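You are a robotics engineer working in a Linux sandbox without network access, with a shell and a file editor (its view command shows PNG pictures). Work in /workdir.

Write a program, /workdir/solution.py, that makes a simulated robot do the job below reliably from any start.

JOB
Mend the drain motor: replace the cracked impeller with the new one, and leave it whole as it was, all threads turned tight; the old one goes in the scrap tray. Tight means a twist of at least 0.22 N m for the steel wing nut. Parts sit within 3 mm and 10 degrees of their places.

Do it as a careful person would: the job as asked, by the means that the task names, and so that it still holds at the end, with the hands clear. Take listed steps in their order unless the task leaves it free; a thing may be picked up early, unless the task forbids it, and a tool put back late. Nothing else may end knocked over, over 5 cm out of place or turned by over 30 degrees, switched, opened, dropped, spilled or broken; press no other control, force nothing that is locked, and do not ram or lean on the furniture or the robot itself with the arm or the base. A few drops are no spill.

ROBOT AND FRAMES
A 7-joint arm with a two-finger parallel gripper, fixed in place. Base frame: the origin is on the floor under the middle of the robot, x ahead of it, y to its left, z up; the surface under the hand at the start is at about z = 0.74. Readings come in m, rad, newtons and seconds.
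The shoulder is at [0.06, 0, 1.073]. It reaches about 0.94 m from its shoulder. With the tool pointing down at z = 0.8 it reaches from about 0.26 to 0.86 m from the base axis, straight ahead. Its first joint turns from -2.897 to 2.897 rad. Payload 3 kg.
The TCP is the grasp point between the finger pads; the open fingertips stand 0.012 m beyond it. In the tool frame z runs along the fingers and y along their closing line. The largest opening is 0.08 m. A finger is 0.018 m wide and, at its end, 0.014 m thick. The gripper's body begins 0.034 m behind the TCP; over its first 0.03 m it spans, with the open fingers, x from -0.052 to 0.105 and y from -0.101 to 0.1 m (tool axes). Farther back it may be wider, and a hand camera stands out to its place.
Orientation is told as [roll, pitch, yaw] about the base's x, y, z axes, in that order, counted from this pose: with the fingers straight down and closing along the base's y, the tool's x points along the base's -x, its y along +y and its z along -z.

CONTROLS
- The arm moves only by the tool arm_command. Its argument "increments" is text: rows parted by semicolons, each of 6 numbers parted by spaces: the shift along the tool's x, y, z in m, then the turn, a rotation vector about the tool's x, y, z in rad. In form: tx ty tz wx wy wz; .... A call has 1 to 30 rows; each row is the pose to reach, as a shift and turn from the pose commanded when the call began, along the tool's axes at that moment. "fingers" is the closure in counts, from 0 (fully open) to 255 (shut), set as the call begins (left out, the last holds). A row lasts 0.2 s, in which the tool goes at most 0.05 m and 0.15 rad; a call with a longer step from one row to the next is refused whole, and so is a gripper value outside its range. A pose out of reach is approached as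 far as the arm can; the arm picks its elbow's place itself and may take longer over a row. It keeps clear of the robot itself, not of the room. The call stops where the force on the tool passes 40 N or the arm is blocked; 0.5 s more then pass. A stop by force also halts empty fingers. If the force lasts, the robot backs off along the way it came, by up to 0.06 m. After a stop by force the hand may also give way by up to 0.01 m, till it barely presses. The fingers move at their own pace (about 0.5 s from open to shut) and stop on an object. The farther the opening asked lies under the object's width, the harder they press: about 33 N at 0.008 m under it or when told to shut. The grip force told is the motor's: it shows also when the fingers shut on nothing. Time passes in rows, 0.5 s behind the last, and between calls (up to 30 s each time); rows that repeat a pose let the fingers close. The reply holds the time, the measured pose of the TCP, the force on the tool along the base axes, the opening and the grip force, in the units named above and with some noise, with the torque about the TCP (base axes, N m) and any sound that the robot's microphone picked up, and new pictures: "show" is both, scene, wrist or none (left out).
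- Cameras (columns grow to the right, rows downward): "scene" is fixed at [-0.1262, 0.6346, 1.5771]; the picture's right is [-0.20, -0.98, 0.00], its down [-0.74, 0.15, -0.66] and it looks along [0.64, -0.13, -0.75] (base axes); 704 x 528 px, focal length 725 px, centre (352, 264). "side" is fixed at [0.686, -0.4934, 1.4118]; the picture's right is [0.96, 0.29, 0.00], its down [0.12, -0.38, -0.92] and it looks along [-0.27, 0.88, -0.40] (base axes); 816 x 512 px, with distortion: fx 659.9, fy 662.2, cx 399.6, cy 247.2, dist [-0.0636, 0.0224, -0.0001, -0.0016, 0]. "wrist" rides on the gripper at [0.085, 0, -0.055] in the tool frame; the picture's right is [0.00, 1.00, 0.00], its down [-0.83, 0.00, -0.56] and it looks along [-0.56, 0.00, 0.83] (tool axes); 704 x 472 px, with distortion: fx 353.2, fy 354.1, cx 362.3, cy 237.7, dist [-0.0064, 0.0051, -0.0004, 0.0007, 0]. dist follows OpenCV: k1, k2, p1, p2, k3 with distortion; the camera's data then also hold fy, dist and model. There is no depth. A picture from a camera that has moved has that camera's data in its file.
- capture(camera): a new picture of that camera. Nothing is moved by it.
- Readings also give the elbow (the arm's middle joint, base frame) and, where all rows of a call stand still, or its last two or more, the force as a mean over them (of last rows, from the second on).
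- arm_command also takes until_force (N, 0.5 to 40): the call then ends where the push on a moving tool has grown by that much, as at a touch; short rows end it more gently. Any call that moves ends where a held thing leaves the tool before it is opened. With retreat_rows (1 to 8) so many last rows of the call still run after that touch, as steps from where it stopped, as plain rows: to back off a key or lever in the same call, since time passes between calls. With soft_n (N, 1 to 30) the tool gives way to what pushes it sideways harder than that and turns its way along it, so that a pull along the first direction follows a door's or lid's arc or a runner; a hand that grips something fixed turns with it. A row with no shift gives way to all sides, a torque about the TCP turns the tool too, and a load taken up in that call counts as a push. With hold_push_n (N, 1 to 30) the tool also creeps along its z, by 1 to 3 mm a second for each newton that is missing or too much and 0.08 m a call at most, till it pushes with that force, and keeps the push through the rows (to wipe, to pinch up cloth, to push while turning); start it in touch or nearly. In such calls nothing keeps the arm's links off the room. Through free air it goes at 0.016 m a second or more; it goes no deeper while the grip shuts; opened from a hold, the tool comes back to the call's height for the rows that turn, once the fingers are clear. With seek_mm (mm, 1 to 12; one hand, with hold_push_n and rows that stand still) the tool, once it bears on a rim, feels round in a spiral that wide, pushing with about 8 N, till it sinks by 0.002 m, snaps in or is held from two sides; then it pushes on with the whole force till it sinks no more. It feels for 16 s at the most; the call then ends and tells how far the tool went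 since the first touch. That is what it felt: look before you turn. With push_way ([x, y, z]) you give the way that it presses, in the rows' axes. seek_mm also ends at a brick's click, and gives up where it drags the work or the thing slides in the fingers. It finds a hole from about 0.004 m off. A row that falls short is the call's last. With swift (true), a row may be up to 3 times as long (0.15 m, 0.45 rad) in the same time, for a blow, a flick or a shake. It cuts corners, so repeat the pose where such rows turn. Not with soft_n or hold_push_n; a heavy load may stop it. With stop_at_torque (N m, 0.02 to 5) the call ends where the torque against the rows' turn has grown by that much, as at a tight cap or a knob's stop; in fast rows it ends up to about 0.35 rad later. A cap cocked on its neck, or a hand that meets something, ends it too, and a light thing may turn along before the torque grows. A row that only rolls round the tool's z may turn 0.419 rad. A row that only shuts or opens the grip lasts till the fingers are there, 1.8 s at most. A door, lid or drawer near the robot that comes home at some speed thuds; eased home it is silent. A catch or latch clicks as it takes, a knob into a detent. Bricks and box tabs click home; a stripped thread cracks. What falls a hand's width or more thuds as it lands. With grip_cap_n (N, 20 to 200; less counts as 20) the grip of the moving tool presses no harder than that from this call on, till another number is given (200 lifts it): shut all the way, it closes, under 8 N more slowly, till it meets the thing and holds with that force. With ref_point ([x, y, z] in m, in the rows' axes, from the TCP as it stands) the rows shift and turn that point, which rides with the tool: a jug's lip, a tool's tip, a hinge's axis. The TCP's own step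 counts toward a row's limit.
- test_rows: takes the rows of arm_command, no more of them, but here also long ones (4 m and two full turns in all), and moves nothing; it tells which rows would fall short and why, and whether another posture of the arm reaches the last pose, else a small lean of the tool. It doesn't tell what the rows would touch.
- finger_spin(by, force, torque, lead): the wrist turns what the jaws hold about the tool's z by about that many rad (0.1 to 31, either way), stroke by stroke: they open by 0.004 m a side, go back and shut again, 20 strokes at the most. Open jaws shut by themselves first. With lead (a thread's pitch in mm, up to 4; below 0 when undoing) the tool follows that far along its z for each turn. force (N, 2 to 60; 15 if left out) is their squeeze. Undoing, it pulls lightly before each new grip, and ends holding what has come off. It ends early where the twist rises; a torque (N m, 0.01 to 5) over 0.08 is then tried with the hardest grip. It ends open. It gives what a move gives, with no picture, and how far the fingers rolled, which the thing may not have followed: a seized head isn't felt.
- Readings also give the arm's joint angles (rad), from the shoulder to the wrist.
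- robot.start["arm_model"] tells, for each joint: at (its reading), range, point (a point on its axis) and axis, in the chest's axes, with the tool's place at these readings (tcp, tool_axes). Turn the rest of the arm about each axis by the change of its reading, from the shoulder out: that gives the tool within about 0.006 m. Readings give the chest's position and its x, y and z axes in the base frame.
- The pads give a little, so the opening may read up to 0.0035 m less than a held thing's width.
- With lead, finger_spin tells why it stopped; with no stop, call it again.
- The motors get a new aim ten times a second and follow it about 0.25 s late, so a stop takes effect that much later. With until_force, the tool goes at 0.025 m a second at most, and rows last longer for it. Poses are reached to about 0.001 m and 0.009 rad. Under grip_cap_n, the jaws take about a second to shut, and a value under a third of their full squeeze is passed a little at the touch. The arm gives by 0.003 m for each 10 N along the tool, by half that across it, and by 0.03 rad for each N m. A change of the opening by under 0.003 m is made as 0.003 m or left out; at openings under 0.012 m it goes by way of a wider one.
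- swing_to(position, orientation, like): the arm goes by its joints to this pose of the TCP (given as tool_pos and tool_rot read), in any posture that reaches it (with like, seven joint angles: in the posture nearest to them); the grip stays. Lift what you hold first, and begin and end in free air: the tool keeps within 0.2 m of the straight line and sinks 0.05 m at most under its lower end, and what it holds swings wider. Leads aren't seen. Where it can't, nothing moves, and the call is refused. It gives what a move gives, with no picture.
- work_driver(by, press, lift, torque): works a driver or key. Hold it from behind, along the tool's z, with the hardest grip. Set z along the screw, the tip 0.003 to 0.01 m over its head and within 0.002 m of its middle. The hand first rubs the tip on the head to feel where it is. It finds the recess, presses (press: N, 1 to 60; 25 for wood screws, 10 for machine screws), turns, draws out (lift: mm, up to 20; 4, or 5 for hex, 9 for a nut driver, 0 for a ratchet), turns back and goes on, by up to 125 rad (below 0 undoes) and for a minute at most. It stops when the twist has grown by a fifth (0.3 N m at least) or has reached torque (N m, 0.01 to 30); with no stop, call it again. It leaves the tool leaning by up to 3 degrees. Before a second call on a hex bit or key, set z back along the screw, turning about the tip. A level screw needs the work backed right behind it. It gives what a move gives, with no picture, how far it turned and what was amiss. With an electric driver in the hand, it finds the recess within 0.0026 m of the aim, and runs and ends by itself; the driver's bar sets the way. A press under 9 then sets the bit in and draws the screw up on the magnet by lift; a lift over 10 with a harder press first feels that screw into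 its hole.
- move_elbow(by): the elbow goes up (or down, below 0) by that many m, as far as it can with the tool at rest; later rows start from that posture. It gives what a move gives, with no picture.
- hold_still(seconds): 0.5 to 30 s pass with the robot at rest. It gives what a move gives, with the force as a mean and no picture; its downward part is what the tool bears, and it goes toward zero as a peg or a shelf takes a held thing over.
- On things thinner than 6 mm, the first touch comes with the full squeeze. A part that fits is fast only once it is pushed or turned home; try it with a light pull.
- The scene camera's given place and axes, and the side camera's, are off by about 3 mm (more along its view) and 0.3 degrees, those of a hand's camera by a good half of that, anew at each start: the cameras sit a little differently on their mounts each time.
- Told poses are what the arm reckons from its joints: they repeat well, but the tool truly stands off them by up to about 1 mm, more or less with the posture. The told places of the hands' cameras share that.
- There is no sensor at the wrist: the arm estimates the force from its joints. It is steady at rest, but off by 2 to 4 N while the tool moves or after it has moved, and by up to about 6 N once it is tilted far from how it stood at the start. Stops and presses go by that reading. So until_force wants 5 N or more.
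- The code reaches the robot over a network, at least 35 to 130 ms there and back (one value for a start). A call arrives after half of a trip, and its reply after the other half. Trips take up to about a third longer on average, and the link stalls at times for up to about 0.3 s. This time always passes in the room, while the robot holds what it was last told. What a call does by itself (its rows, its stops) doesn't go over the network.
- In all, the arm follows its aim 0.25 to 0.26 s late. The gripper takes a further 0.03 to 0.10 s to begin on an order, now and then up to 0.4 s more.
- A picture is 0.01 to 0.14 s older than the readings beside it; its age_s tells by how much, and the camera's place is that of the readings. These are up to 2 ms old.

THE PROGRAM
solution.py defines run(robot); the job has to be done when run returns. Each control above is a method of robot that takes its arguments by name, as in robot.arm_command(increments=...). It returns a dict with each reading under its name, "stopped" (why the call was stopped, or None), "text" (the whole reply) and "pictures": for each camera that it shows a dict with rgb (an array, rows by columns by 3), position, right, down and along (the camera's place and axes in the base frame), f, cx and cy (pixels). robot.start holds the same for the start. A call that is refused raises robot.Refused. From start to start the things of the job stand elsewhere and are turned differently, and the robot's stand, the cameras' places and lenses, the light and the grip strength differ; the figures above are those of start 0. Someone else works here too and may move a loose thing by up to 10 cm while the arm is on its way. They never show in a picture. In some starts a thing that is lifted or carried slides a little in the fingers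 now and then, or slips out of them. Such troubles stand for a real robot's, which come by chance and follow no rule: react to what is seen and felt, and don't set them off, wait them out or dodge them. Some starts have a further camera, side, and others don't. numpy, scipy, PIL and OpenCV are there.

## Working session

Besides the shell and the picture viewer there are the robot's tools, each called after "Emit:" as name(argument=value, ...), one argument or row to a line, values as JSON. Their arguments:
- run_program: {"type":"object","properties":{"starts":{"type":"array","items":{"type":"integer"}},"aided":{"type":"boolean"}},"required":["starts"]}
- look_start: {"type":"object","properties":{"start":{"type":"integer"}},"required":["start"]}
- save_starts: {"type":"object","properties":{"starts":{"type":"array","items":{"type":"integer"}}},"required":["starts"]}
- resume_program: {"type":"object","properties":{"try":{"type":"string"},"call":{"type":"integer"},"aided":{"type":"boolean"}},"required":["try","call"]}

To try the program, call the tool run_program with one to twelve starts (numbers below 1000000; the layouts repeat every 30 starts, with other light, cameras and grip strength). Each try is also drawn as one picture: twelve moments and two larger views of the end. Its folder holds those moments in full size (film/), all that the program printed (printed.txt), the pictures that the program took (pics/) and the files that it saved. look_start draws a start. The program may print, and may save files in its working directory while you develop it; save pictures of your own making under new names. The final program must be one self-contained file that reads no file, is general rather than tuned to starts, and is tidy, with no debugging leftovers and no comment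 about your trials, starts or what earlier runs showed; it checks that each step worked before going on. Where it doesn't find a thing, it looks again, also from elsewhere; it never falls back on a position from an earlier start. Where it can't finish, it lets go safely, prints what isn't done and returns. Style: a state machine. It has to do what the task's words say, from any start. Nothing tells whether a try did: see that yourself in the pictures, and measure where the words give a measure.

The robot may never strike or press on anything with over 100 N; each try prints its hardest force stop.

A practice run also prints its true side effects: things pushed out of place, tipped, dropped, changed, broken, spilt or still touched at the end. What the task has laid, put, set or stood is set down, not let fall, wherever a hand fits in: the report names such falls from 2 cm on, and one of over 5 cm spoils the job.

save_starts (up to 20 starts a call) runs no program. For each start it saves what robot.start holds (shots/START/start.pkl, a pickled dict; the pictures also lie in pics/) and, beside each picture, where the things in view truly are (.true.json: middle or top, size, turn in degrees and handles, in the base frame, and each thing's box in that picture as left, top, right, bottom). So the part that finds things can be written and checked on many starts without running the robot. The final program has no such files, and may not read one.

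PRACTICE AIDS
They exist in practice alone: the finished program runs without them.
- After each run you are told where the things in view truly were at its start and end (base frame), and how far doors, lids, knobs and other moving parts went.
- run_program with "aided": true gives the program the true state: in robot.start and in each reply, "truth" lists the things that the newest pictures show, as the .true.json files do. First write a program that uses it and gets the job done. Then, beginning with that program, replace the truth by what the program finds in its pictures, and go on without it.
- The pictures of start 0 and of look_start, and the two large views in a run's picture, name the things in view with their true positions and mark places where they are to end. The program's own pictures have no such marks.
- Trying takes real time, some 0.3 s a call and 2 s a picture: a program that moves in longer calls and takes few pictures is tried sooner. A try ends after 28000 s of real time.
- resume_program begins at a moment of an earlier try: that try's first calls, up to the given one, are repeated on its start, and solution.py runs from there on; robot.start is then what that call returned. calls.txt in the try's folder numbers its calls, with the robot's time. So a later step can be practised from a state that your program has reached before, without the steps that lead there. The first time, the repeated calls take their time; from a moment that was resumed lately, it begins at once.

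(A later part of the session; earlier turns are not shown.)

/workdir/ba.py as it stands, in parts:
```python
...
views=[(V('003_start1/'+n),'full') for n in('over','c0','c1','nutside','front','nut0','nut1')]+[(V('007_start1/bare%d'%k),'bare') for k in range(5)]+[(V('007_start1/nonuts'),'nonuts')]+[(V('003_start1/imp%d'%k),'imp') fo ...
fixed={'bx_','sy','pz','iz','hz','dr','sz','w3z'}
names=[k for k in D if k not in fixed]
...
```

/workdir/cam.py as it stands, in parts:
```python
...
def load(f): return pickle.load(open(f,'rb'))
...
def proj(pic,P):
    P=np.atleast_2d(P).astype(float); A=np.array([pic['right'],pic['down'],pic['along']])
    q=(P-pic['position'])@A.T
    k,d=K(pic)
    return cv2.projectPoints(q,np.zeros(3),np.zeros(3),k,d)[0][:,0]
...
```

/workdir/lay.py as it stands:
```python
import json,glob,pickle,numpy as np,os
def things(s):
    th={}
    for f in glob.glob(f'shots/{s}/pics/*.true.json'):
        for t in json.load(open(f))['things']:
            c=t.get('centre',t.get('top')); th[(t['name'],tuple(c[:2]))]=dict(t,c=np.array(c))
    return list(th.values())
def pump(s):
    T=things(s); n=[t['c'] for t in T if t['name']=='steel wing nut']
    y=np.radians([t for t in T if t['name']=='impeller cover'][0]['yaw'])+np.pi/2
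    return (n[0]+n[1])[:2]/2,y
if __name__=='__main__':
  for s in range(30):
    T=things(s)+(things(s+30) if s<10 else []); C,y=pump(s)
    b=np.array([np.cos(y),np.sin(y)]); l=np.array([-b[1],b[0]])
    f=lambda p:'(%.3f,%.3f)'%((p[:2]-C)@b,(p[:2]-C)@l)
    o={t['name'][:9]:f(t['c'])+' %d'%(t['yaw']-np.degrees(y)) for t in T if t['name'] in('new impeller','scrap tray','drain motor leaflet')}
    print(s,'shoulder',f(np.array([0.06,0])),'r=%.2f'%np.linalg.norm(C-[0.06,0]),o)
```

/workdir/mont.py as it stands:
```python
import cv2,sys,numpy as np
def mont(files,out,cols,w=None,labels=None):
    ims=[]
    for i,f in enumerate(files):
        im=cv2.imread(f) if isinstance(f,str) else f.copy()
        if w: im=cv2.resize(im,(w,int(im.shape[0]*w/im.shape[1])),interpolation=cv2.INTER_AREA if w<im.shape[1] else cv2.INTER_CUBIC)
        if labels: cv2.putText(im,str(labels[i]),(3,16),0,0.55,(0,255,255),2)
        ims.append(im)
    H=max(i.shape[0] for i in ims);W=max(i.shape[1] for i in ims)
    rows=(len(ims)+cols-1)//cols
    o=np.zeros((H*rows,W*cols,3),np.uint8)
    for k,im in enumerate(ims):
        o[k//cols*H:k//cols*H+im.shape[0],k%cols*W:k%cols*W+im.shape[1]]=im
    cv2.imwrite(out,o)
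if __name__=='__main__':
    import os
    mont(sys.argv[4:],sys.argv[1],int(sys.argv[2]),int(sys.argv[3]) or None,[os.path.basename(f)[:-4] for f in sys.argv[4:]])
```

View /workdir/v/a.png

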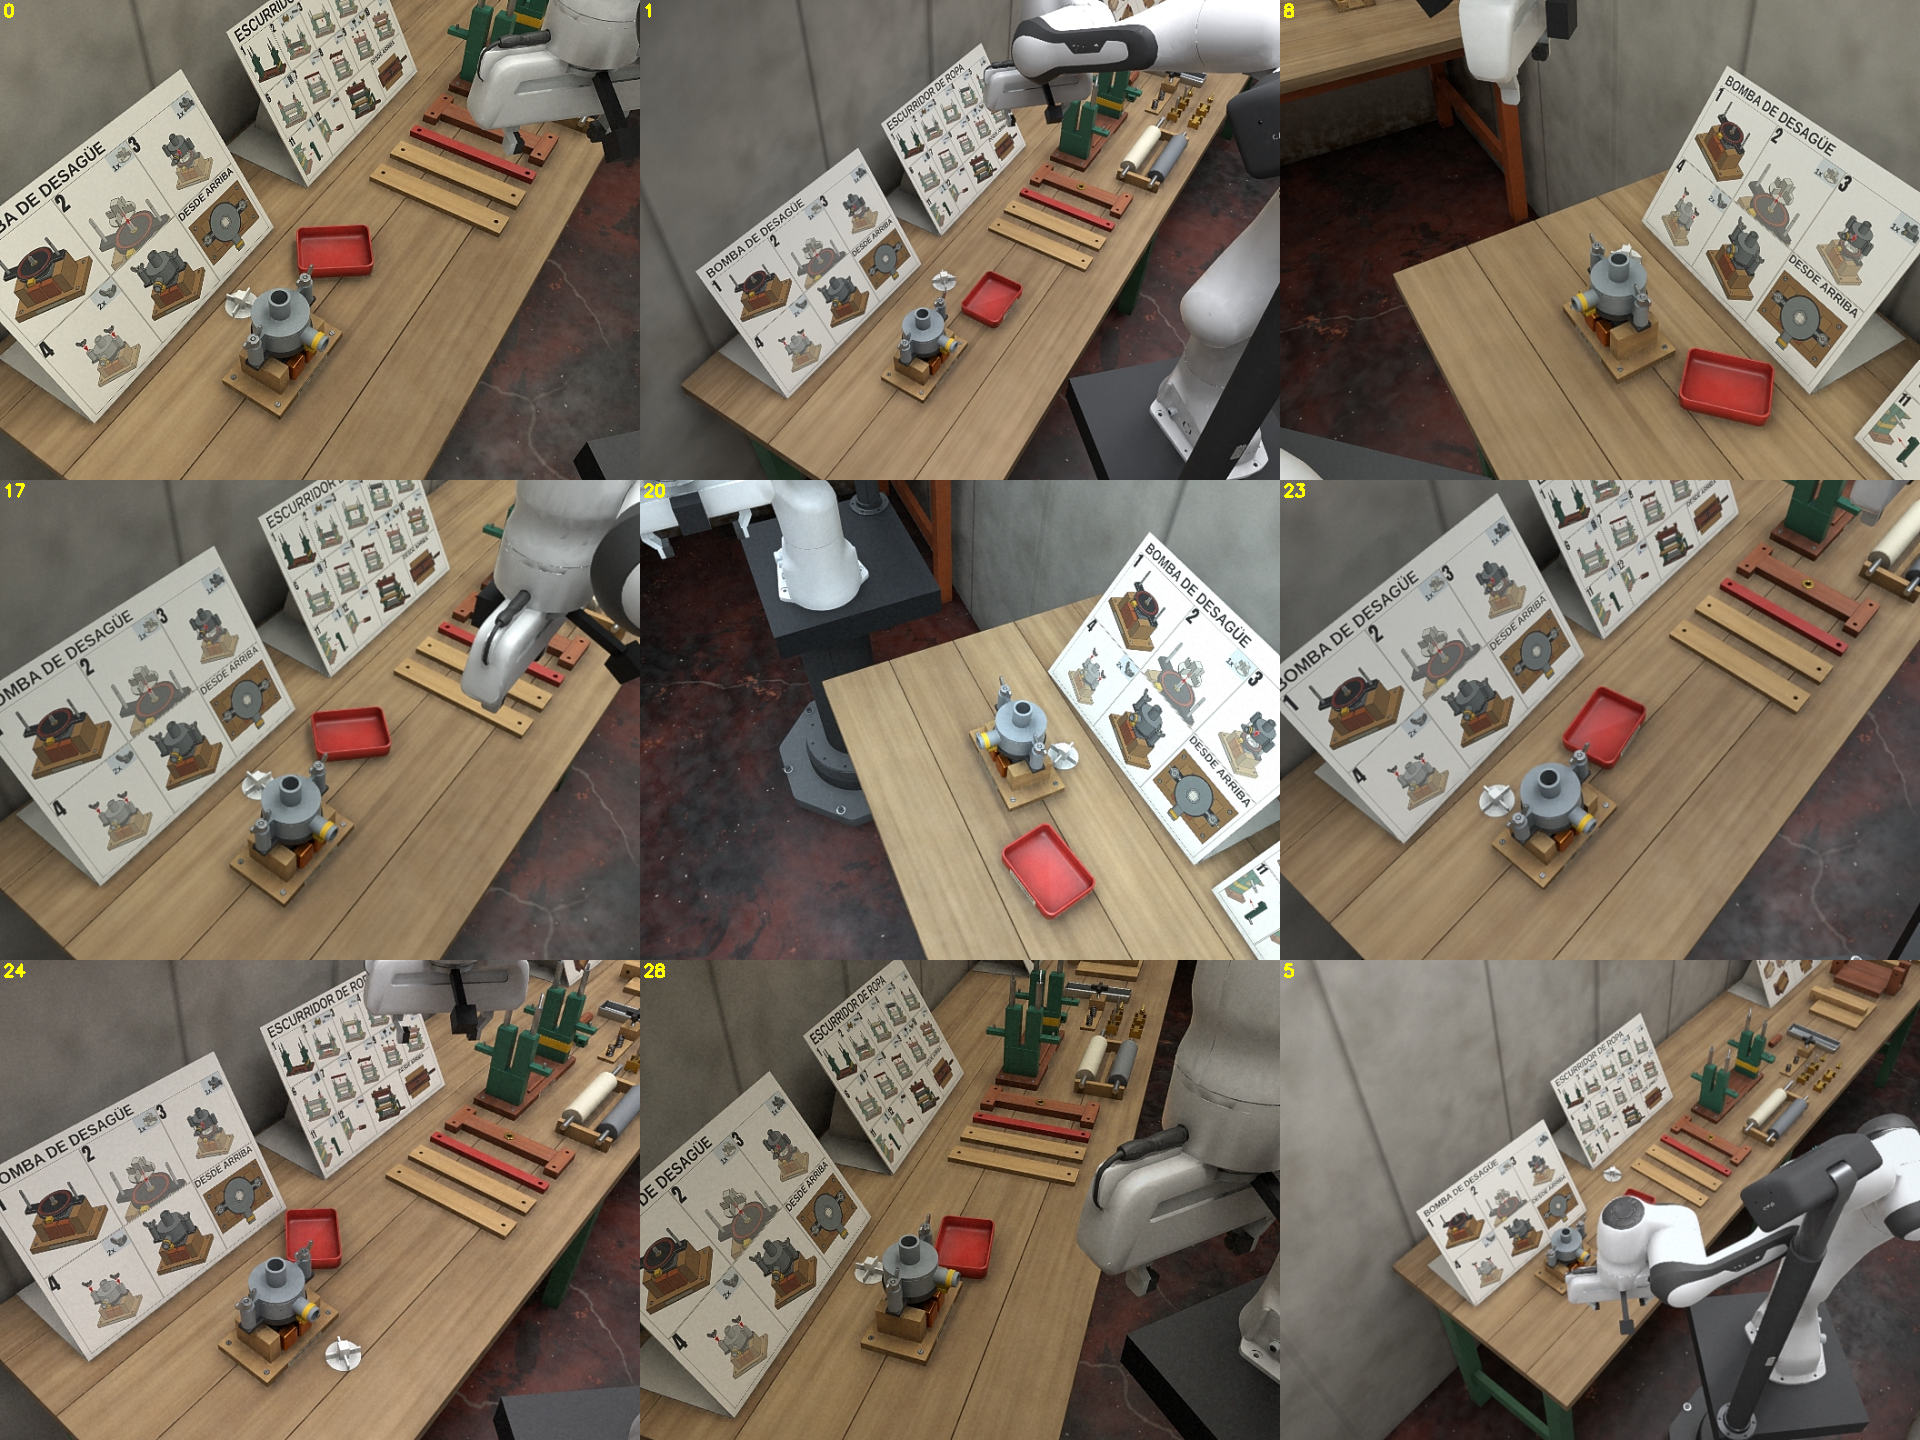

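View /workdir/v/b.png

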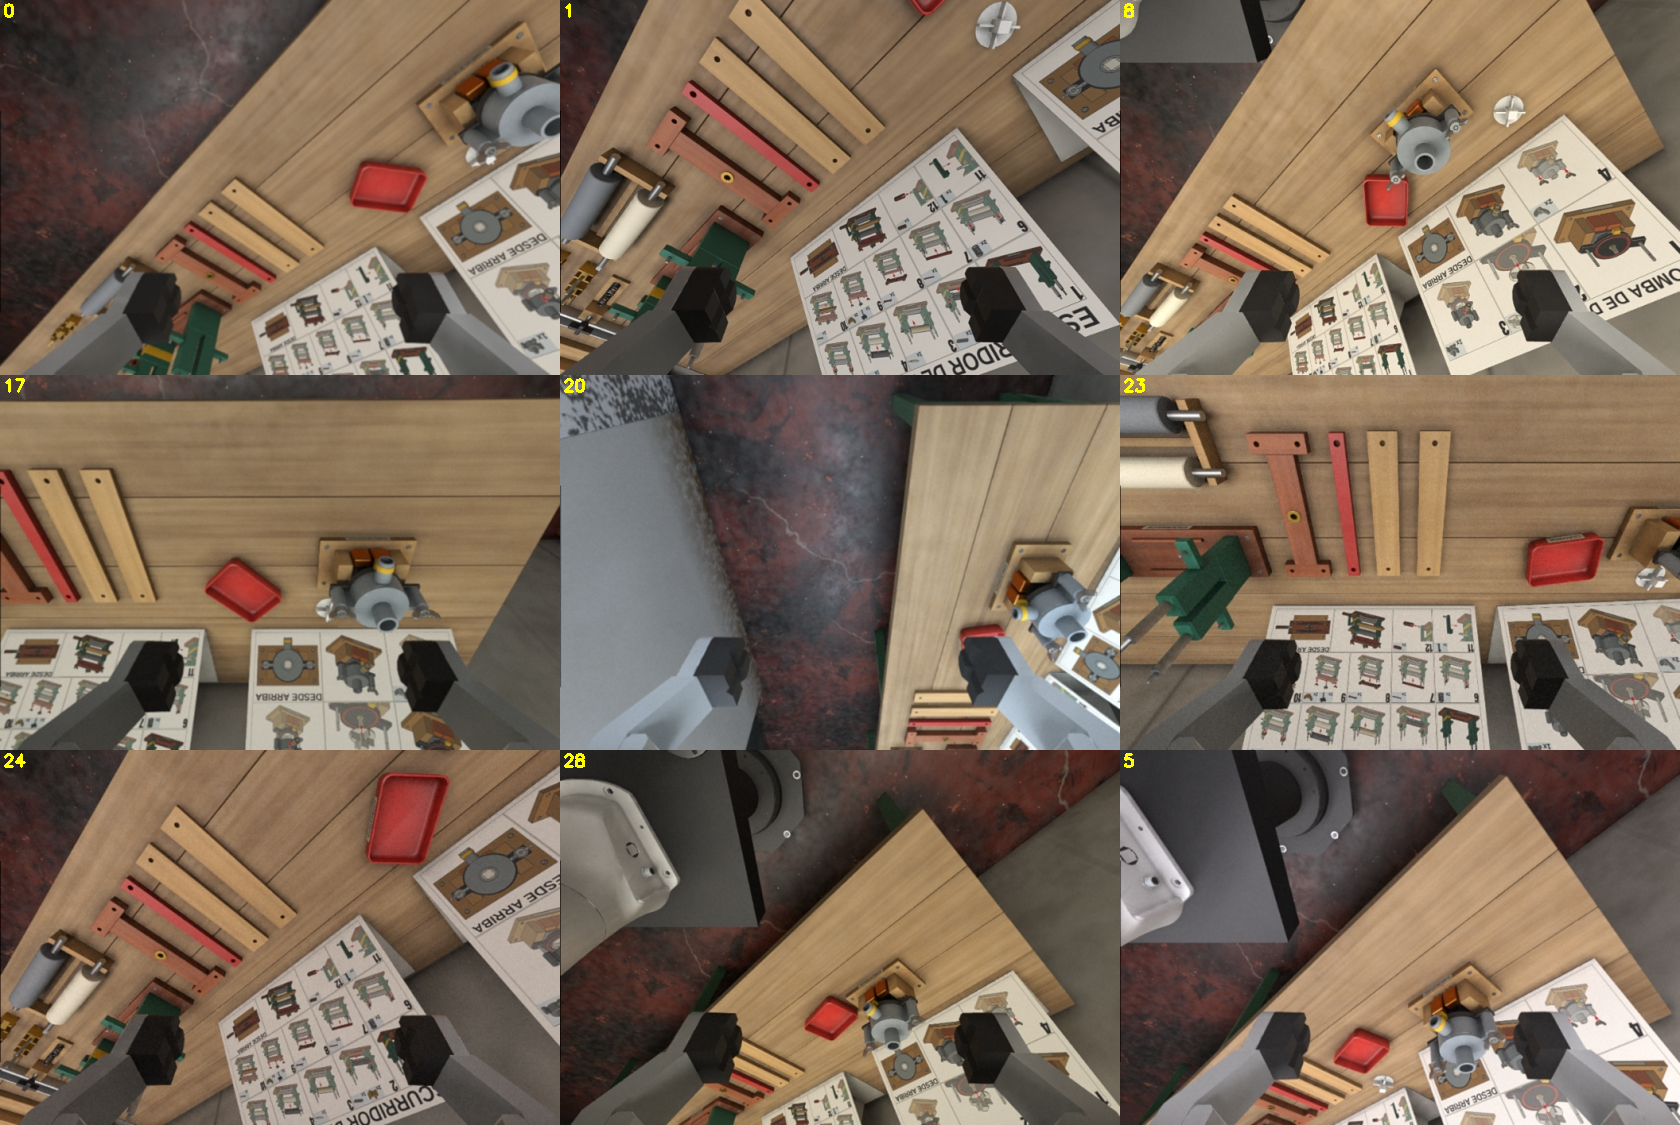

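```bash
cd /workdir && python3 lay.py | sed 's/new impel/N/;s/scrap tra/T/;s/drain mot/L/' | tr -d "'{}"; python3 -c "
from lay import *
import collections
d=collections.OrderedDict()
for s in range(40):
  for t in things(s): d.setdefault(t['name'],t)
for k,t in d.items(): print(k,t.get('size'),t.get('foot_top_z'))
"; cat runs/007_start1/printed.txt | tail -30 | cut -c1-400
```

```text
0 shoulder (-0.633,-0.197) r=0.66 N: (0.110,-0.042) 8, T: (0.042,-0.202) 37
1 shoulder (-0.483,-0.197) r=0.52 N: (0.084,-0.196) 132, T: (-0.035,-0.199) -90
2 shoulder (-0.532,-0.347) r=0.64 N: (0.052,-0.214) -14, T: (-0.056,-0.182) -80
3 shoulder (-0.633,-0.298) r=0.70 N: (-0.023,-0.293) -107, T: (0.008,-0.172) -194
4 shoulder (-0.583,-0.297) r=0.65 N: (0.057,-0.221) -81, T: (-0.035,-0.199) -90
5 shoulder (-0.532,-0.197) r=0.57 N: (0.110,-0.332) 29, T: (-0.025,-0.256) 102, L: (0.187,0.029) -93
6 shoulder (-0.633,-0.298) r=0.70 N: (0.073,-0.319) 48, T: (-0.030,-0.156) -76
7 shoulder (-0.633,-0.298) r=0.70 N: (-0.002,-0.179) -222, T: (-0.006,-0.281) -176
8 shoulder (-0.483,-0.197) r=0.52 N: (0.094,0.124) 45, T: (0.071,-0.167) 134
9 shoulder (-0.633,-0.197) r=0.66 N: (0.117,-0.325) -195, T: (0.084,-0.159) -99
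10 shoulder (-0.483,-0.298) r=0.57 N: (0.013,-0.290) -65, T: (-0.022,-0.139) -179
11 shoulder (-0.583,-0.348) r=0.68 N: (0.100,-0.289) -50, T: (-0.032,-0.180) -107, L: (0.222,-0.016) -89
12 shoulder (-0.583,-0.297) r=0.65 N: (0.105,-0.200) -114, T: (-0.042,-0.179) -144
13 shoulder (-0.533,-0.397) r=0.66 N: (0.098,-0.223) -182, T: (-0.055,-0.184) 16
14 shoulder (-0.633,-0.347) r=0.72 N: (-0.071,-0.274) -14, T: (-0.021,-0.146) -5
15 shoulder (-0.583,-0.297) r=0.65 N: (-0.112,-0.247) 106, T: (0.052,-0.144) 44
16 shoulder (-0.633,-0.298) r=0.70 N: (0.091,-0.149) -192, T: (0.098,-0.289) 96
17 shoulder (-0.615,-0.205) r=0.65 N: (0.111,-0.052) 83, T: (0.056,-0.215) 45
18 shoulder (-0.532,-0.298) r=0.61 N: (0.103,-0.134) -201, T: (-0.056,-0.170) -221
19 shoulder (-0.633,-0.298) r=0.70 N: (0.020,-0.141) -222, T: (-0.011,-0.285) 102
20 shoulder (-0.175,0.535) r=0.56 N: (0.079,-0.020) -154, T: (-0.043,-0.193) -79
21 shoulder (-0.533,-0.247) r=0.59 N: (0.079,-0.132) 0, T: (-0.059,-0.141) 4
22 shoulder (-0.633,-0.347) r=0.72 N: (0.112,-0.250) -136, T: (0.010,-0.195) 96
23 shoulder (-0.565,-0.205) r=0.60 N: (0.094,0.024) 87, T: (0.048,-0.169) -80
24 shoulder (-0.532,-0.197) r=0.57 N: (-0.098,-0.029) -125, T: (0.081,-0.170) -47
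25 shoulder (-0.565,-0.255) r=0.62 N: (-0.083,-0.159) 104, T: (0.066,-0.134) 179
26 shoulder (-0.565,-0.305) r=0.64 N: (0.080,-0.125) -54, T: (-0.035,-0.152) -99
27 shoulder (-0.633,-0.298) r=0.70 N: (0.045,-0.283) 68, T: (-0.032,-0.159) 66
28 shoulder (-0.532,-0.148) r=0.55 N: (0.100,-0.063) -91, T: (-0.027,-0.154) 100
29 shoulder (-0.633,-0.197) r=0.66 N: (0.098,-0.276) -53, T: (-0.035,-0.199) -90
new impeller [0.052, 0.052, 0.028] [0.74, 0.768]
impeller cover [0.134, 0.108, 0.07] [0.824, 0.894]
steel wing nut [0.038, 0.014, 0.021] [0.862, 0.883]
scrap tray [0.108, 0.078] None
feed board [0.252, 0.044, 0.012] [0.74, 0.752]
pressure bar [0.248, 0.022, 0.014] [0.74, 0.754]
wringer leaflet [0.42, 0.193, 0.265] [0.74, 1.005]
top bridge [0.248, 0.082, 0.021] [0.74, 0.761]
drain motor leaflet [0.42, 0.193, 0.265] [0.74, 1.005]
cracked impeller [0.052, 0.052, 0.028] [0.826, 0.854]
   truth steel wing nut [([0.036, 0.538, 0.75], -135.0, 0), ([0.078, 0.496, 0.75], -135.0, 0)]
   err cover [ 0.1 -0.3  0.1] [-0.0014 -0.0014  0.0036]
   err cover [-0.2 -0.3  0.3] [-0.     -0.0028 -0.0054]
   err cover [-0.1  0.5  0.4] [ 0.     -0.0028  0.0036]
-- shut | time_s: 303.6 ; pos: [0.2615, 0.4813, 0.8824] ; rot: [-0.002, -0.002, 0.789] ; force: [0.1, 1.2, 1.4] ; mean force: [0.02, 1.12, 1.35] ; torque: [-0.13, 0.01, 0.09] ; width: 0.0266 ; fforce: 39.7 ; q: [0.766, 0.248, 0.4, 2.321, -0.173, 0.599, 0.51]
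-- lifted | time_s: 307.0 ; pos: [0.2616, 0.4815, 0.9503] ; rot: [-0.002, -0.002, 0.789] ; force: [0.1, -0.4, -1.7] ; torque: [0.08, 0.01, -0.12] ; width: 0.0266 ; fforce: 39.9 ; q: [0.74, 0.099, 0.436, 2.295, -0.065, 0.756, 0.433]
   truth impeller cover [([0.25, 0.47, 0.927], -45.0, 0)]
   err park [-0.1761  0.1076  0.9   ] [ 0.     -0.0028  0.0036]
   err park [ 0.6239 -0.0924  0.    ] [ 0.      0.0028 -0.0014]
-- touch | time_s: 314.8 ; pos: [0.1703, 0.6303, 0.7982] ; rot: [0.0, -0.002, 0.782] ; force: [1.3, 0.1, 1.8] ; torque: [-0.18, 0.1, 0.03] ; width: 0.0266 ; fforce: 40.1 ; q: [1.056, 0.712, 0.358, 1.836, -0.384, 0.66, 0.859] ; stopped in row 10: the force on the tool changed by as much as was asked; the commanded pose now lies on the row's line, as far along as the tool got
-- open | time_s: 315.8 ; pos: [0.1703, 0.6292, 0.7984] ; rot: [0.0, -0.002, 0.782] ; force: [1.3, 0.0, 1.5] ; mean force: [1.11, 0.02, 1.63] ; torque: [-0.15, 0.14, 0.1] ; width: 0.0597 ; fforce: 0.1 ; q: [1.054, 0.71, 0.358, 1.841, -0.384, 0.658, 0.859]
   truth impeller cover [([0.159, 0.619, 0.775], -45.0, 0)]
   truth cracked impeller [([0.262, 0.481, 0.84], -45.0, 0)]
   err imp [ 0.4  0.4 -0.5] [-0.0014 -0.0014 -0.    ]
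   err imp [ 0.4 -0.4  0.1] [-0.0014 -0.0014 -0.    ]
   err imp [ 0.4 -0.4  0.1] [-0.0014 -0.0014 -0.    ]
-- shut | time_s: 327.4 ; pos: [0.2618, 0.4806, 0.853] ; rot: [0.0, -0.002, 0.782] ; force: [-0.1, 2.5, 2.0] ; mean force: [-0.17, 2.62, 1.83] ; torque: [-0.23, 0.19, 0.19] ; width: 0.0148 ; fforce: 40.2 ; q: [0.761, 0.319, 0.393, 2.323, -0.239, 0.534, 0.562]
-- pull | time_s: 328.7 ; pos: [0.2616, 0.4807, 0.8561] ; rot: [-0.002, -0.002, 0.782] ; force: [0.8, 1.6, 2.0] ; mean force: [0.72, 1.56, 1.89] ; torque: [-0.19, 0.12, -0.04] ; width: 0.0148 ; fforce: 40.0 ; q: [0.759, 0.311, 0.396, 2.323, -0.234, 0.541, 0.559]
-- pull | time_s: 329.9 ; pos: [0.2615, 0.4806, 0.8591] ; rot: [-0.002, -0.002, 0.782] ; force: [1.0, 0.2, 1.7] ; mean force: [0.63, 0.52, 1.57] ; torque: [-0.17, 0.23, -0.04] ; width: 0.0148 ; fforce: 40.3 ; q: [0.757, 0.304, 0.4, 2.323, -0.229, 0.548, 0.553]
-- pull | time_s: 331.1 ; pos: [0.2617, 0.4809, 0.8625] ; rot: [-0.002, -0.002, 0.782] ; force: [1.1, 1.1, -0.5] ; mean force: [0.86, 1.04, -0.37] ; torque: [-0.19, 0.17, -0.17] ; width: 0.0148 ; fforce: 40.4 ; q: [0.754, 0.297, 0.403, 2.323, -0.223, 0.553, 0.55]
-- pull | time_s: 332.3 ; pos: [0.2616, 0.4809, 0.8655] ; rot: [-0.002, -0.002, 0.782] ; force: [1.5, 0.4, -1.4] ; mean force: [1.54, 0.08, -1.42] ; torque: [-0.07, 0.15, -0.1] ; width: 0.0148 ; fforce: 39.1 ; q: [0.752, 0.288, 0.407, 2.323, -0.216, 0.562, 0.546]
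-- pull | time_s: 333.6 ; pos: [0.2615, 0.4811, 0.868] ; rot: [-0.002, -0.002, 0.782] ; force: [0.6, -1.0, -0.9] ; mean force: [0.66, -0.74, -0.94] ; torque: [0.07, 0.15, -0.07] ; width: 0.0148 ; fforce: 40.1 ; q: [0.75, 0.283, 0.41, 2.323, -0.211, 0.565, 0.543]
-- pull | time_s: 334.8 ; pos: [0.2615, 0.4809, 0.8713] ; rot: [-0.002, -0.002, 0.782] ; force: [-0.2, 0.1, -1.0] ; mean force: [-0.02, 0.1, -0.75] ; torque: [0.01, 0.07, -0.21] ; width: 0.0148 ; fforce: 39.6 ; q: [0.747, 0.276, 0.412, 2.323, -0.204, 0.572, 0.538]
-- pull | time_s: 336.0 ; pos: [0.2617, 0.4811, 0.8748] ; rot: [-0.002, -0.002, 0.782] ; force: [-0.6, 0.5, -0.4] ; mean force: [-0.53, 0.56, -0.48] ; torque: [-0.1, -0.08, -0.07] ; width: 0.0148 ; fforce: 39.7 ; q: [0.745, 0.267, 0.415, 2.323, -0.199, 0.581, 0.532]
-- pull | time_s: 337.2 ; pos: [0.2617, 0.481, 0.8775] ; rot: [-0.002, -0.002, 0.782] ; force: [0.2, 0.0, -0.4] ; mean force: [0.06, 0.05, -0.24] ; torque: [-0.06, 0.03, -0.06] ; width: 0.0148 ; fforce: 40.2 ; q: [0.744, 0.26, 0.419, 2.323, -0.194, 0.586, 0.529]
   truth cracked impeller [([0.262, 0.48, 0.907], -45.0, 0)]
-- touch | time_s: 345.3 ; pos: [0.3788, 0.3155, 0.7712] ; rot: [0.0, -0.002, 0.782] ; force: [0.1, 1.2, 1.6] ; torque: [-0.17, -0.04, 0.01] ; width: 0.0148 ; fforce: 39.8 ; q: [0.571, 0.394, 0.157, 2.527, -0.271, 0.23, 0.197] ; stopped in row 12: the force on the tool changed by as much as was asked; the commanded pose now lies on the row's line, as far along as the tool got
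-- open | time_s: 346.4 ; pos: [0.3788, 0.3155, 0.7711] ; rot: [-0.002, -0.002, 0.782] ; force: [-0.1, 1.6, 1.0] ; mean force: [-0.07, 1.39, 1.26] ; torque: [-0.21, -0.09, 0.04] ; width: 0.0395 ; fforce: 0.1 ; q: [0.572, 0.394, 0.157, 2.527, -0.271, 0.23, 0.199]
   truth cracked impeller [([0.379, 0.316, 0.758], -45.0, 0)]
real 109.1790087223053
```

```bash
cd /workdir && cat > t1.py <<'E'
from lay import *
import cam,cv2
np.set_printoptions(precision=2,suppress=True,linewidth=200)
rows=[]
for s in range(40):
    st=cam.load(f'shots/{s}/start.pkl'); T=things(s); C,y=pump(s)
    b=np.array([np.cos(y),np.sin(y)]); l=np.array([-b[1],b[0]])
    fb=[((t['c'][:2]-C)@l,t['yaw']-np.degrees(y)) for t in T if t['name']=='feed board']
    z=[t['foot_top_z'][0] for t in T if t['name']=='impeller cover'][0]
    ny=[t['yaw']-np.degrees(y) for t in T if t['name']=='steel wing nut']
    if s<30: print(s,'psi %.0f'%np.degrees(y),z,np.array(ny),np.array(max(fb)) if fb else None,np.array(st['tool_pos']),np.array(st['tool_rot']),end=' | ' if s%2==0 else '\n')
    for c,p in st['pictures'].items():
        im=cv2.GaussianBlur(p['rgb'].astype(np.float32),(0,0),0.8)
        def col(P):
            u=cam.proj(p,P)[0].astype(int)
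            if 0<=u[0]<im.shape[1] and 0<=u[1]<im.shape[0]:
                v=im[u[1],u[0]]; return [np.log(v[0]/v[1]),np.log(v[1]/max(v[2],1)),v.mean()]
            return [np.nan]*3
        N=[t['c'] for t in T if t['name']=='new impeller'][0]; R=[t['c'] for t in T if t['name']=='scrap tray'][0]
        rows.append([col(np.r_[C-0.15*b+0.1*l,0.74]),col(np.r_[C-0.028*b,0.862]),col(N+[0,0,0.014]),col(R),col(np.r_[C-0.060*b,0.854])])
r=np.array(rows)
for k,n in enumerate(['bench','cover','new','tray','yellow']): print(n,*[np.nanpercentile(r[:,k,j],[8,25,50,75,92]) for j in range(3)])
E
python3 t1.py; python3 -c "
import cam
st=cam.load('shots/0/start.pkl'); print(st.keys()); print(st['arm_model']); print({k:v for k,v in st['pictures']['wrist'].items() if k!='rgb'})"
```

```text
0 psi 45 0.824 [-90. -90.] None [0.34 0.29 1.13] [0. 0. 0.] | 1 psi 45 0.824 [-90. -90.] [-0.41  0.  ] [0.51 0.21 1.11] [0. 0. 0.]
2 psi 45 0.824 [-90. -90.] None [-0.01  0.46  1.11] [-0.  0. -0.] | 3 psi 45 0.824 [-90. -90.] [-0.41  0.  ] [0.51 0.22 1.07] [ 0.  0. -0.]
4 psi 45 0.824 [-90. -90.] None [0.04 0.42 1.1 ] [ 0. -0.  0.] | 5 psi 45 0.824 [-90. -90.] None [-0.03  0.43  1.08] [0. 0. 0.]
6 psi 45 0.824 [-90. -90.] None [-0.08  0.41  1.09] [0. 0. 0.] | 7 psi 45 0.824 [-90. -90.] [-0.41  0.  ] [0.52 0.2  1.09] [ 0.  0. -0.]
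8 psi 45 0.824 [-90. -90.] None [0.16 0.46 1.17] [0. 0. 0.] | 9 psi 45 0.824 [-90. -90.] None [0.36 0.21 1.11] [ 0. -0.  0.]
10 psi 45 0.824 [-90. -90.] [-0.41  0.  ] [0.47 0.2  1.12] [0. 0. 0.] | 11 psi 45 0.824 [-90. -90.] [-0.41  0.  ] [0.29 0.48 1.12] [ 0. -0.  0.]
12 psi 45 0.824 [-90. -90.] [-0.41  0.  ] [0.41 0.34 1.17] [0. 0. 0.] | 13 psi 45 0.824 [-90. -90.] [-0.41  0.  ] [0.15 0.35 1.11] [-0.  0.  0.]
14 psi 45 0.824 [-90. -90.] None [0.05 0.53 1.11] [-0.  0.  0.] | 15 psi 45 0.824 [-90. -90.] None [-0.12  0.44  1.14] [0. 0. 0.]
16 psi 45 0.824 [-90. -90.] None [0.03 0.52 1.12] [0. 0. 0.] | 17 psi 0 0.824 [-90. -90.] None [0.48 0.07 1.1 ] [0. 0. 0.]
18 psi 45 0.824 [-90. -90.] [-0.41  0.  ] [0.36 0.32 1.16] [0. 0. 0.] | 19 psi 45 0.824 [-90. -90.] None [0.08 0.52 1.16] [0. 0. 0.]
20 psi 90 0.824 [-90. -90.] None [ 0.35 -0.17  1.13] [0. 0. 0.] | 21 psi 45 0.824 [-90. -90.] [-0.41  0.  ] [0.47 0.23 1.13] [0. 0. 0.]
22 psi 45 0.824 [-90. -90.] None [-0.1   0.47  1.16] [0. 0. 0.] | 23 psi 0 0.824 [-90. -90.] [-0.41  0.  ] [ 0.48 -0.24  1.12] [0. 0. 0.]
24 psi 45 0.824 [-90. -90.] [-0.41  0.  ] [0.47 0.29 1.13] [0. 0. 0.] | 25 psi 0 0.824 [-90. -90.] [-0.41  0.  ] [0.5  0.07 1.11] [0. 0. 0.]
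26 psi 0 0.824 [-90. -90.] [-0.41  0.  ] [ 0.45 -0.17  1.08] [ 0.  0. -0.] | 27 psi 45 0.824 [-90. -90.] None [0.06 0.44 1.15] [ 0. -0.  0.]
28 psi 45 0.824 [-90. -90.] None [-0.05  0.4   1.16] [ 0. -0.  0.] | 29 psi 45 0.824 [-90. -90.] None [0.17 0.44 1.17] [ 0.  0. -0.]
bench [0.14 0.17 0.19 0.21 0.25] [0.23 0.27 0.29 0.32 0.36] [115.   128.05 136.47 145.61 161.93]
cover [-0.09 -0.07 -0.04 -0.02  0.  ] [-0.06 -0.04 -0.01  0.    0.05] [128.76 146.63 156.67 167.71 186.83]
new [-0.01  0.    0.02  0.04  0.09] [0.   0.02 0.04 0.07 0.16] [139.38 191.52 224.91 241.12 251.7 ]
tray [0.9  0.99 1.1  1.15 1.2 ] [0.03 0.07 0.11 0.15 0.18] [ 89.41 100.76 106.27 115.61 125.93]
yellow [0.04 0.1  0.14 0.19 0.24] [0.15 0.42 0.6  0.8  1.05] [ 98.44 135.19 153.91 167.74 187.4 ]
dict_keys(['stopped', 'text', 'time_s', 'tool_pos', 'tool_rot', 'force', 'wrist_torque', 'width', 'finger_force', 'joint angles', 'elbow', 'chest position', 'chest axes', 'pictures', 'arm_model'])
{'at': [0.78627, -0.4873, 0.02094, 2.39896, 0.01047, 1.22906, 0.80058], 'range': [[-2.86234, 2.86234], [-1.72788, 1.72788], [-2.86234, 2.86234], [0.10472, 3.03687], [-2.86234, 2.86234], [-0.57596, 3.12414], [-3.64774, 2.07694]], 'point': [[0.06, 0.0, 0.0], [0.06, 0.0, 0.0], [-0.0445, -0.1047, 0.2792], [0.0057, -0.0519, 0.3178], [0.2761, 0.2284, 0.2672], [0.2761, 0.2284, 0.2672], [0.3374, 0.2917, 0.1603]], 'axis': [[0.0, 0.0, 1.0], [-0.7078, 0.7065, 0.0], [-0.3308, -0.3315, 0.8836], [-0.7206, 0.6932, -0.0098], [0.6558, 0.677, -0.3342], [-0.7183, 0.6958, 0.0], [0.0007, 0.0008, -1.0]], 'slides': [False, False, False, False, False, False, False], 'tcp': [0.3375, 0.2918, 0.0603], 'tool_axes': [[-1.0, -0.0007, -0.0007], [-0.0007, 1.0, 0.0008], [0.0007, 0.0008, -1.0]]}
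{'position': array([0.2528, 0.2919, 1.1882]), 'right': array([-0.0018,  1.    ,  0.001 ]), 'down': array([0.8269, 0.0009, 0.5623]), 'along': array([ 0.5623,  0.0018, -0.8269]), 'f': 353.2, 'cx': 362.3, 'cy': 237.7, 'fy': 354.1, 'dist': array([-0.0064,  0.0051, -0.0004,  0.0007,  0.    ]), 'model': 'radial', 'age_s': 0.043}
```

```bash
cd /workdir && python3 - <<'E'
import json
d=json.load(open('D.json')); d.update(pr=42,az0=76,ir=14,ox=-70,pz0=76,g1=38,g0=32); json.dump(d,open('D.json','w'))
E
sed -i "s/fixed={'bx_'/fixed={'az0','ox','bx_'/" ba.py && python3 ba.py "[1.5,1.5,1.5]"
```

```text
1.5 med 0.389 [0.15 1.53 5.61] [-0.0003 -0.0001  0.001 ] [0.2612 0.4811 0.7851 0.4598 0.4021 3.098 ]
1.5 med 0.391 [0.14 1.55 5.6 ] [-0.0003 -0.0001  0.001 ] [0.2612 0.4811 0.7851 0.4599 0.4021 3.098 ]
1.5 med 0.39 [0.14 1.55 5.61] [-0.0003 -0.      0.001 ] [0.2612 0.4811 0.7851 0.4599 0.4021 3.098 ]
{'bx': 47.9, 'by': 79.9, 'bz': 12.5, 'scx': 37.6, 'scy': 68.9, 'scr': 3.5, 'kx': 33.4, 'ky0': 30.7, 'ky1': 54.8, 'kz': 61.0, 'pr': 42.0, 'pz0': 75.9, 'pz': 84.0, 'ax': 10.4, 'ay': 68.2, 'az0': 76.0, 'sr': 2.9, 'sy': 58.0, 'sz': 132.7, 'g0': 31.8, 'g1': 38.2, 'gz': 84.3, 'br': 7.2, 'bz2': 86.1, 'sh': 3.0, 'shz': 103.1, 'tx0': -55.9, 'tx1': -38.9, 'ty': 6.9, 'tz0': 76.9, 'tz1': 84.1, 'cr': 39.0, 'cz': 37.8, 'ir': 14.3, 'ih': 10.9, 'iz': 70.0, 'er': 9.9, 'ez': 37.5, 'eh': 3.7, 'web': 3.0, 'orad': 11.1, 'oz': 18.1, 'ox': -70.0, 'yr': 12.1, 'yx0': -64.1, 'yx1': -56.2, 'oh': 7.5, 'nr': 7.3, 'nz': 10.9, 'nh': 3.5, 'wt': 1.4, 'w0': 6.2, 'w1y': 12.6, 'w1z': 1.7, 'w2y': 18.8, 'w2z': 12.1, 'w3y': 19.2, 'w3z': 21.0, 'w4y': 14.2, 'w4z': 21.2, 'w5y': 5.6, 'w5z': 11.2, 'dr': 26.0, 'dz': 2.3, 'hs': 7.2, 'hz': 28.0, 'vt': 1.4, 'vz': 14.3, 'vr': 25.8}
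```

View /workdir/v/a.png

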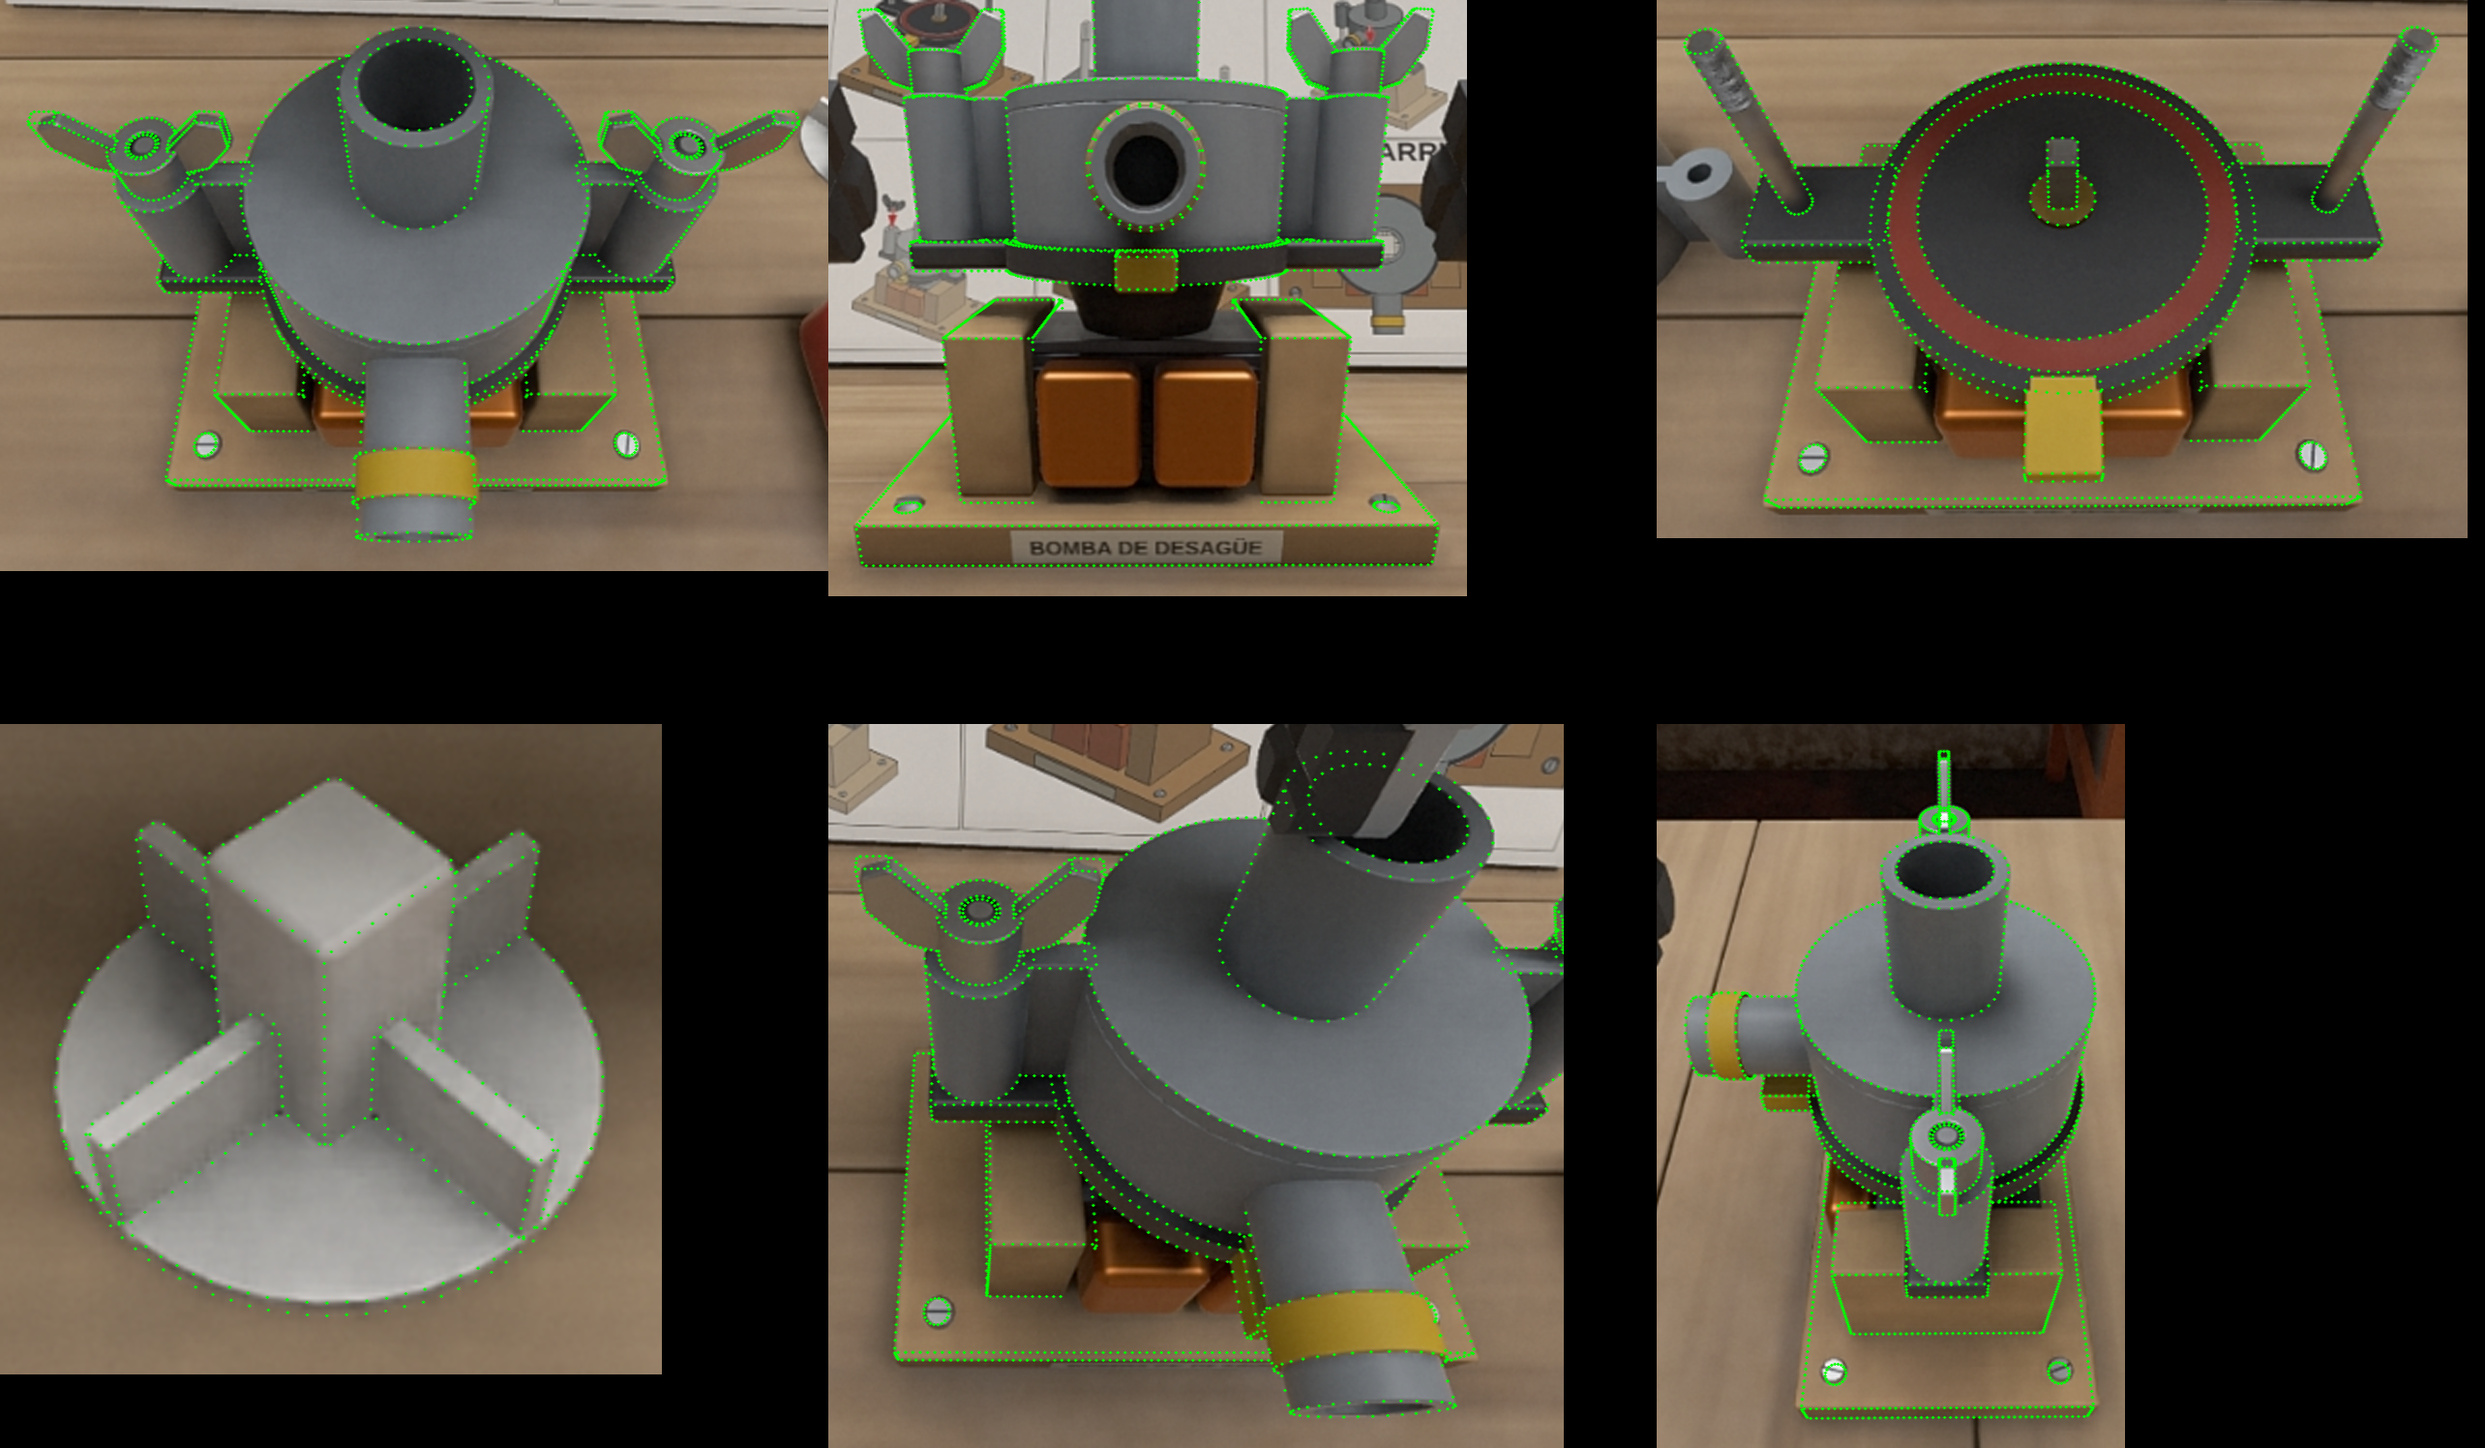

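```bash
cd /workdir && cat > t2.py <<'E'
from ov import *
L=lambda f:cam.load('runs/'+f+'.pkl')
ims=[]
for f in ['007_start1/scrap','007_start1/coverheld','007_start1/impheld','006_start1/held0','008_start1/newheld','007_start1/inside']:
    ims.append(cv2.rotate(L(f)['pic']['rgb'][:,:,::-1].copy(),cv2.ROTATE_180))
mont(ims,'v/a.png',3,660)
E
sed -i '1a import cv2' t2.py; python3 t2.py
```

```text
(no output)
```

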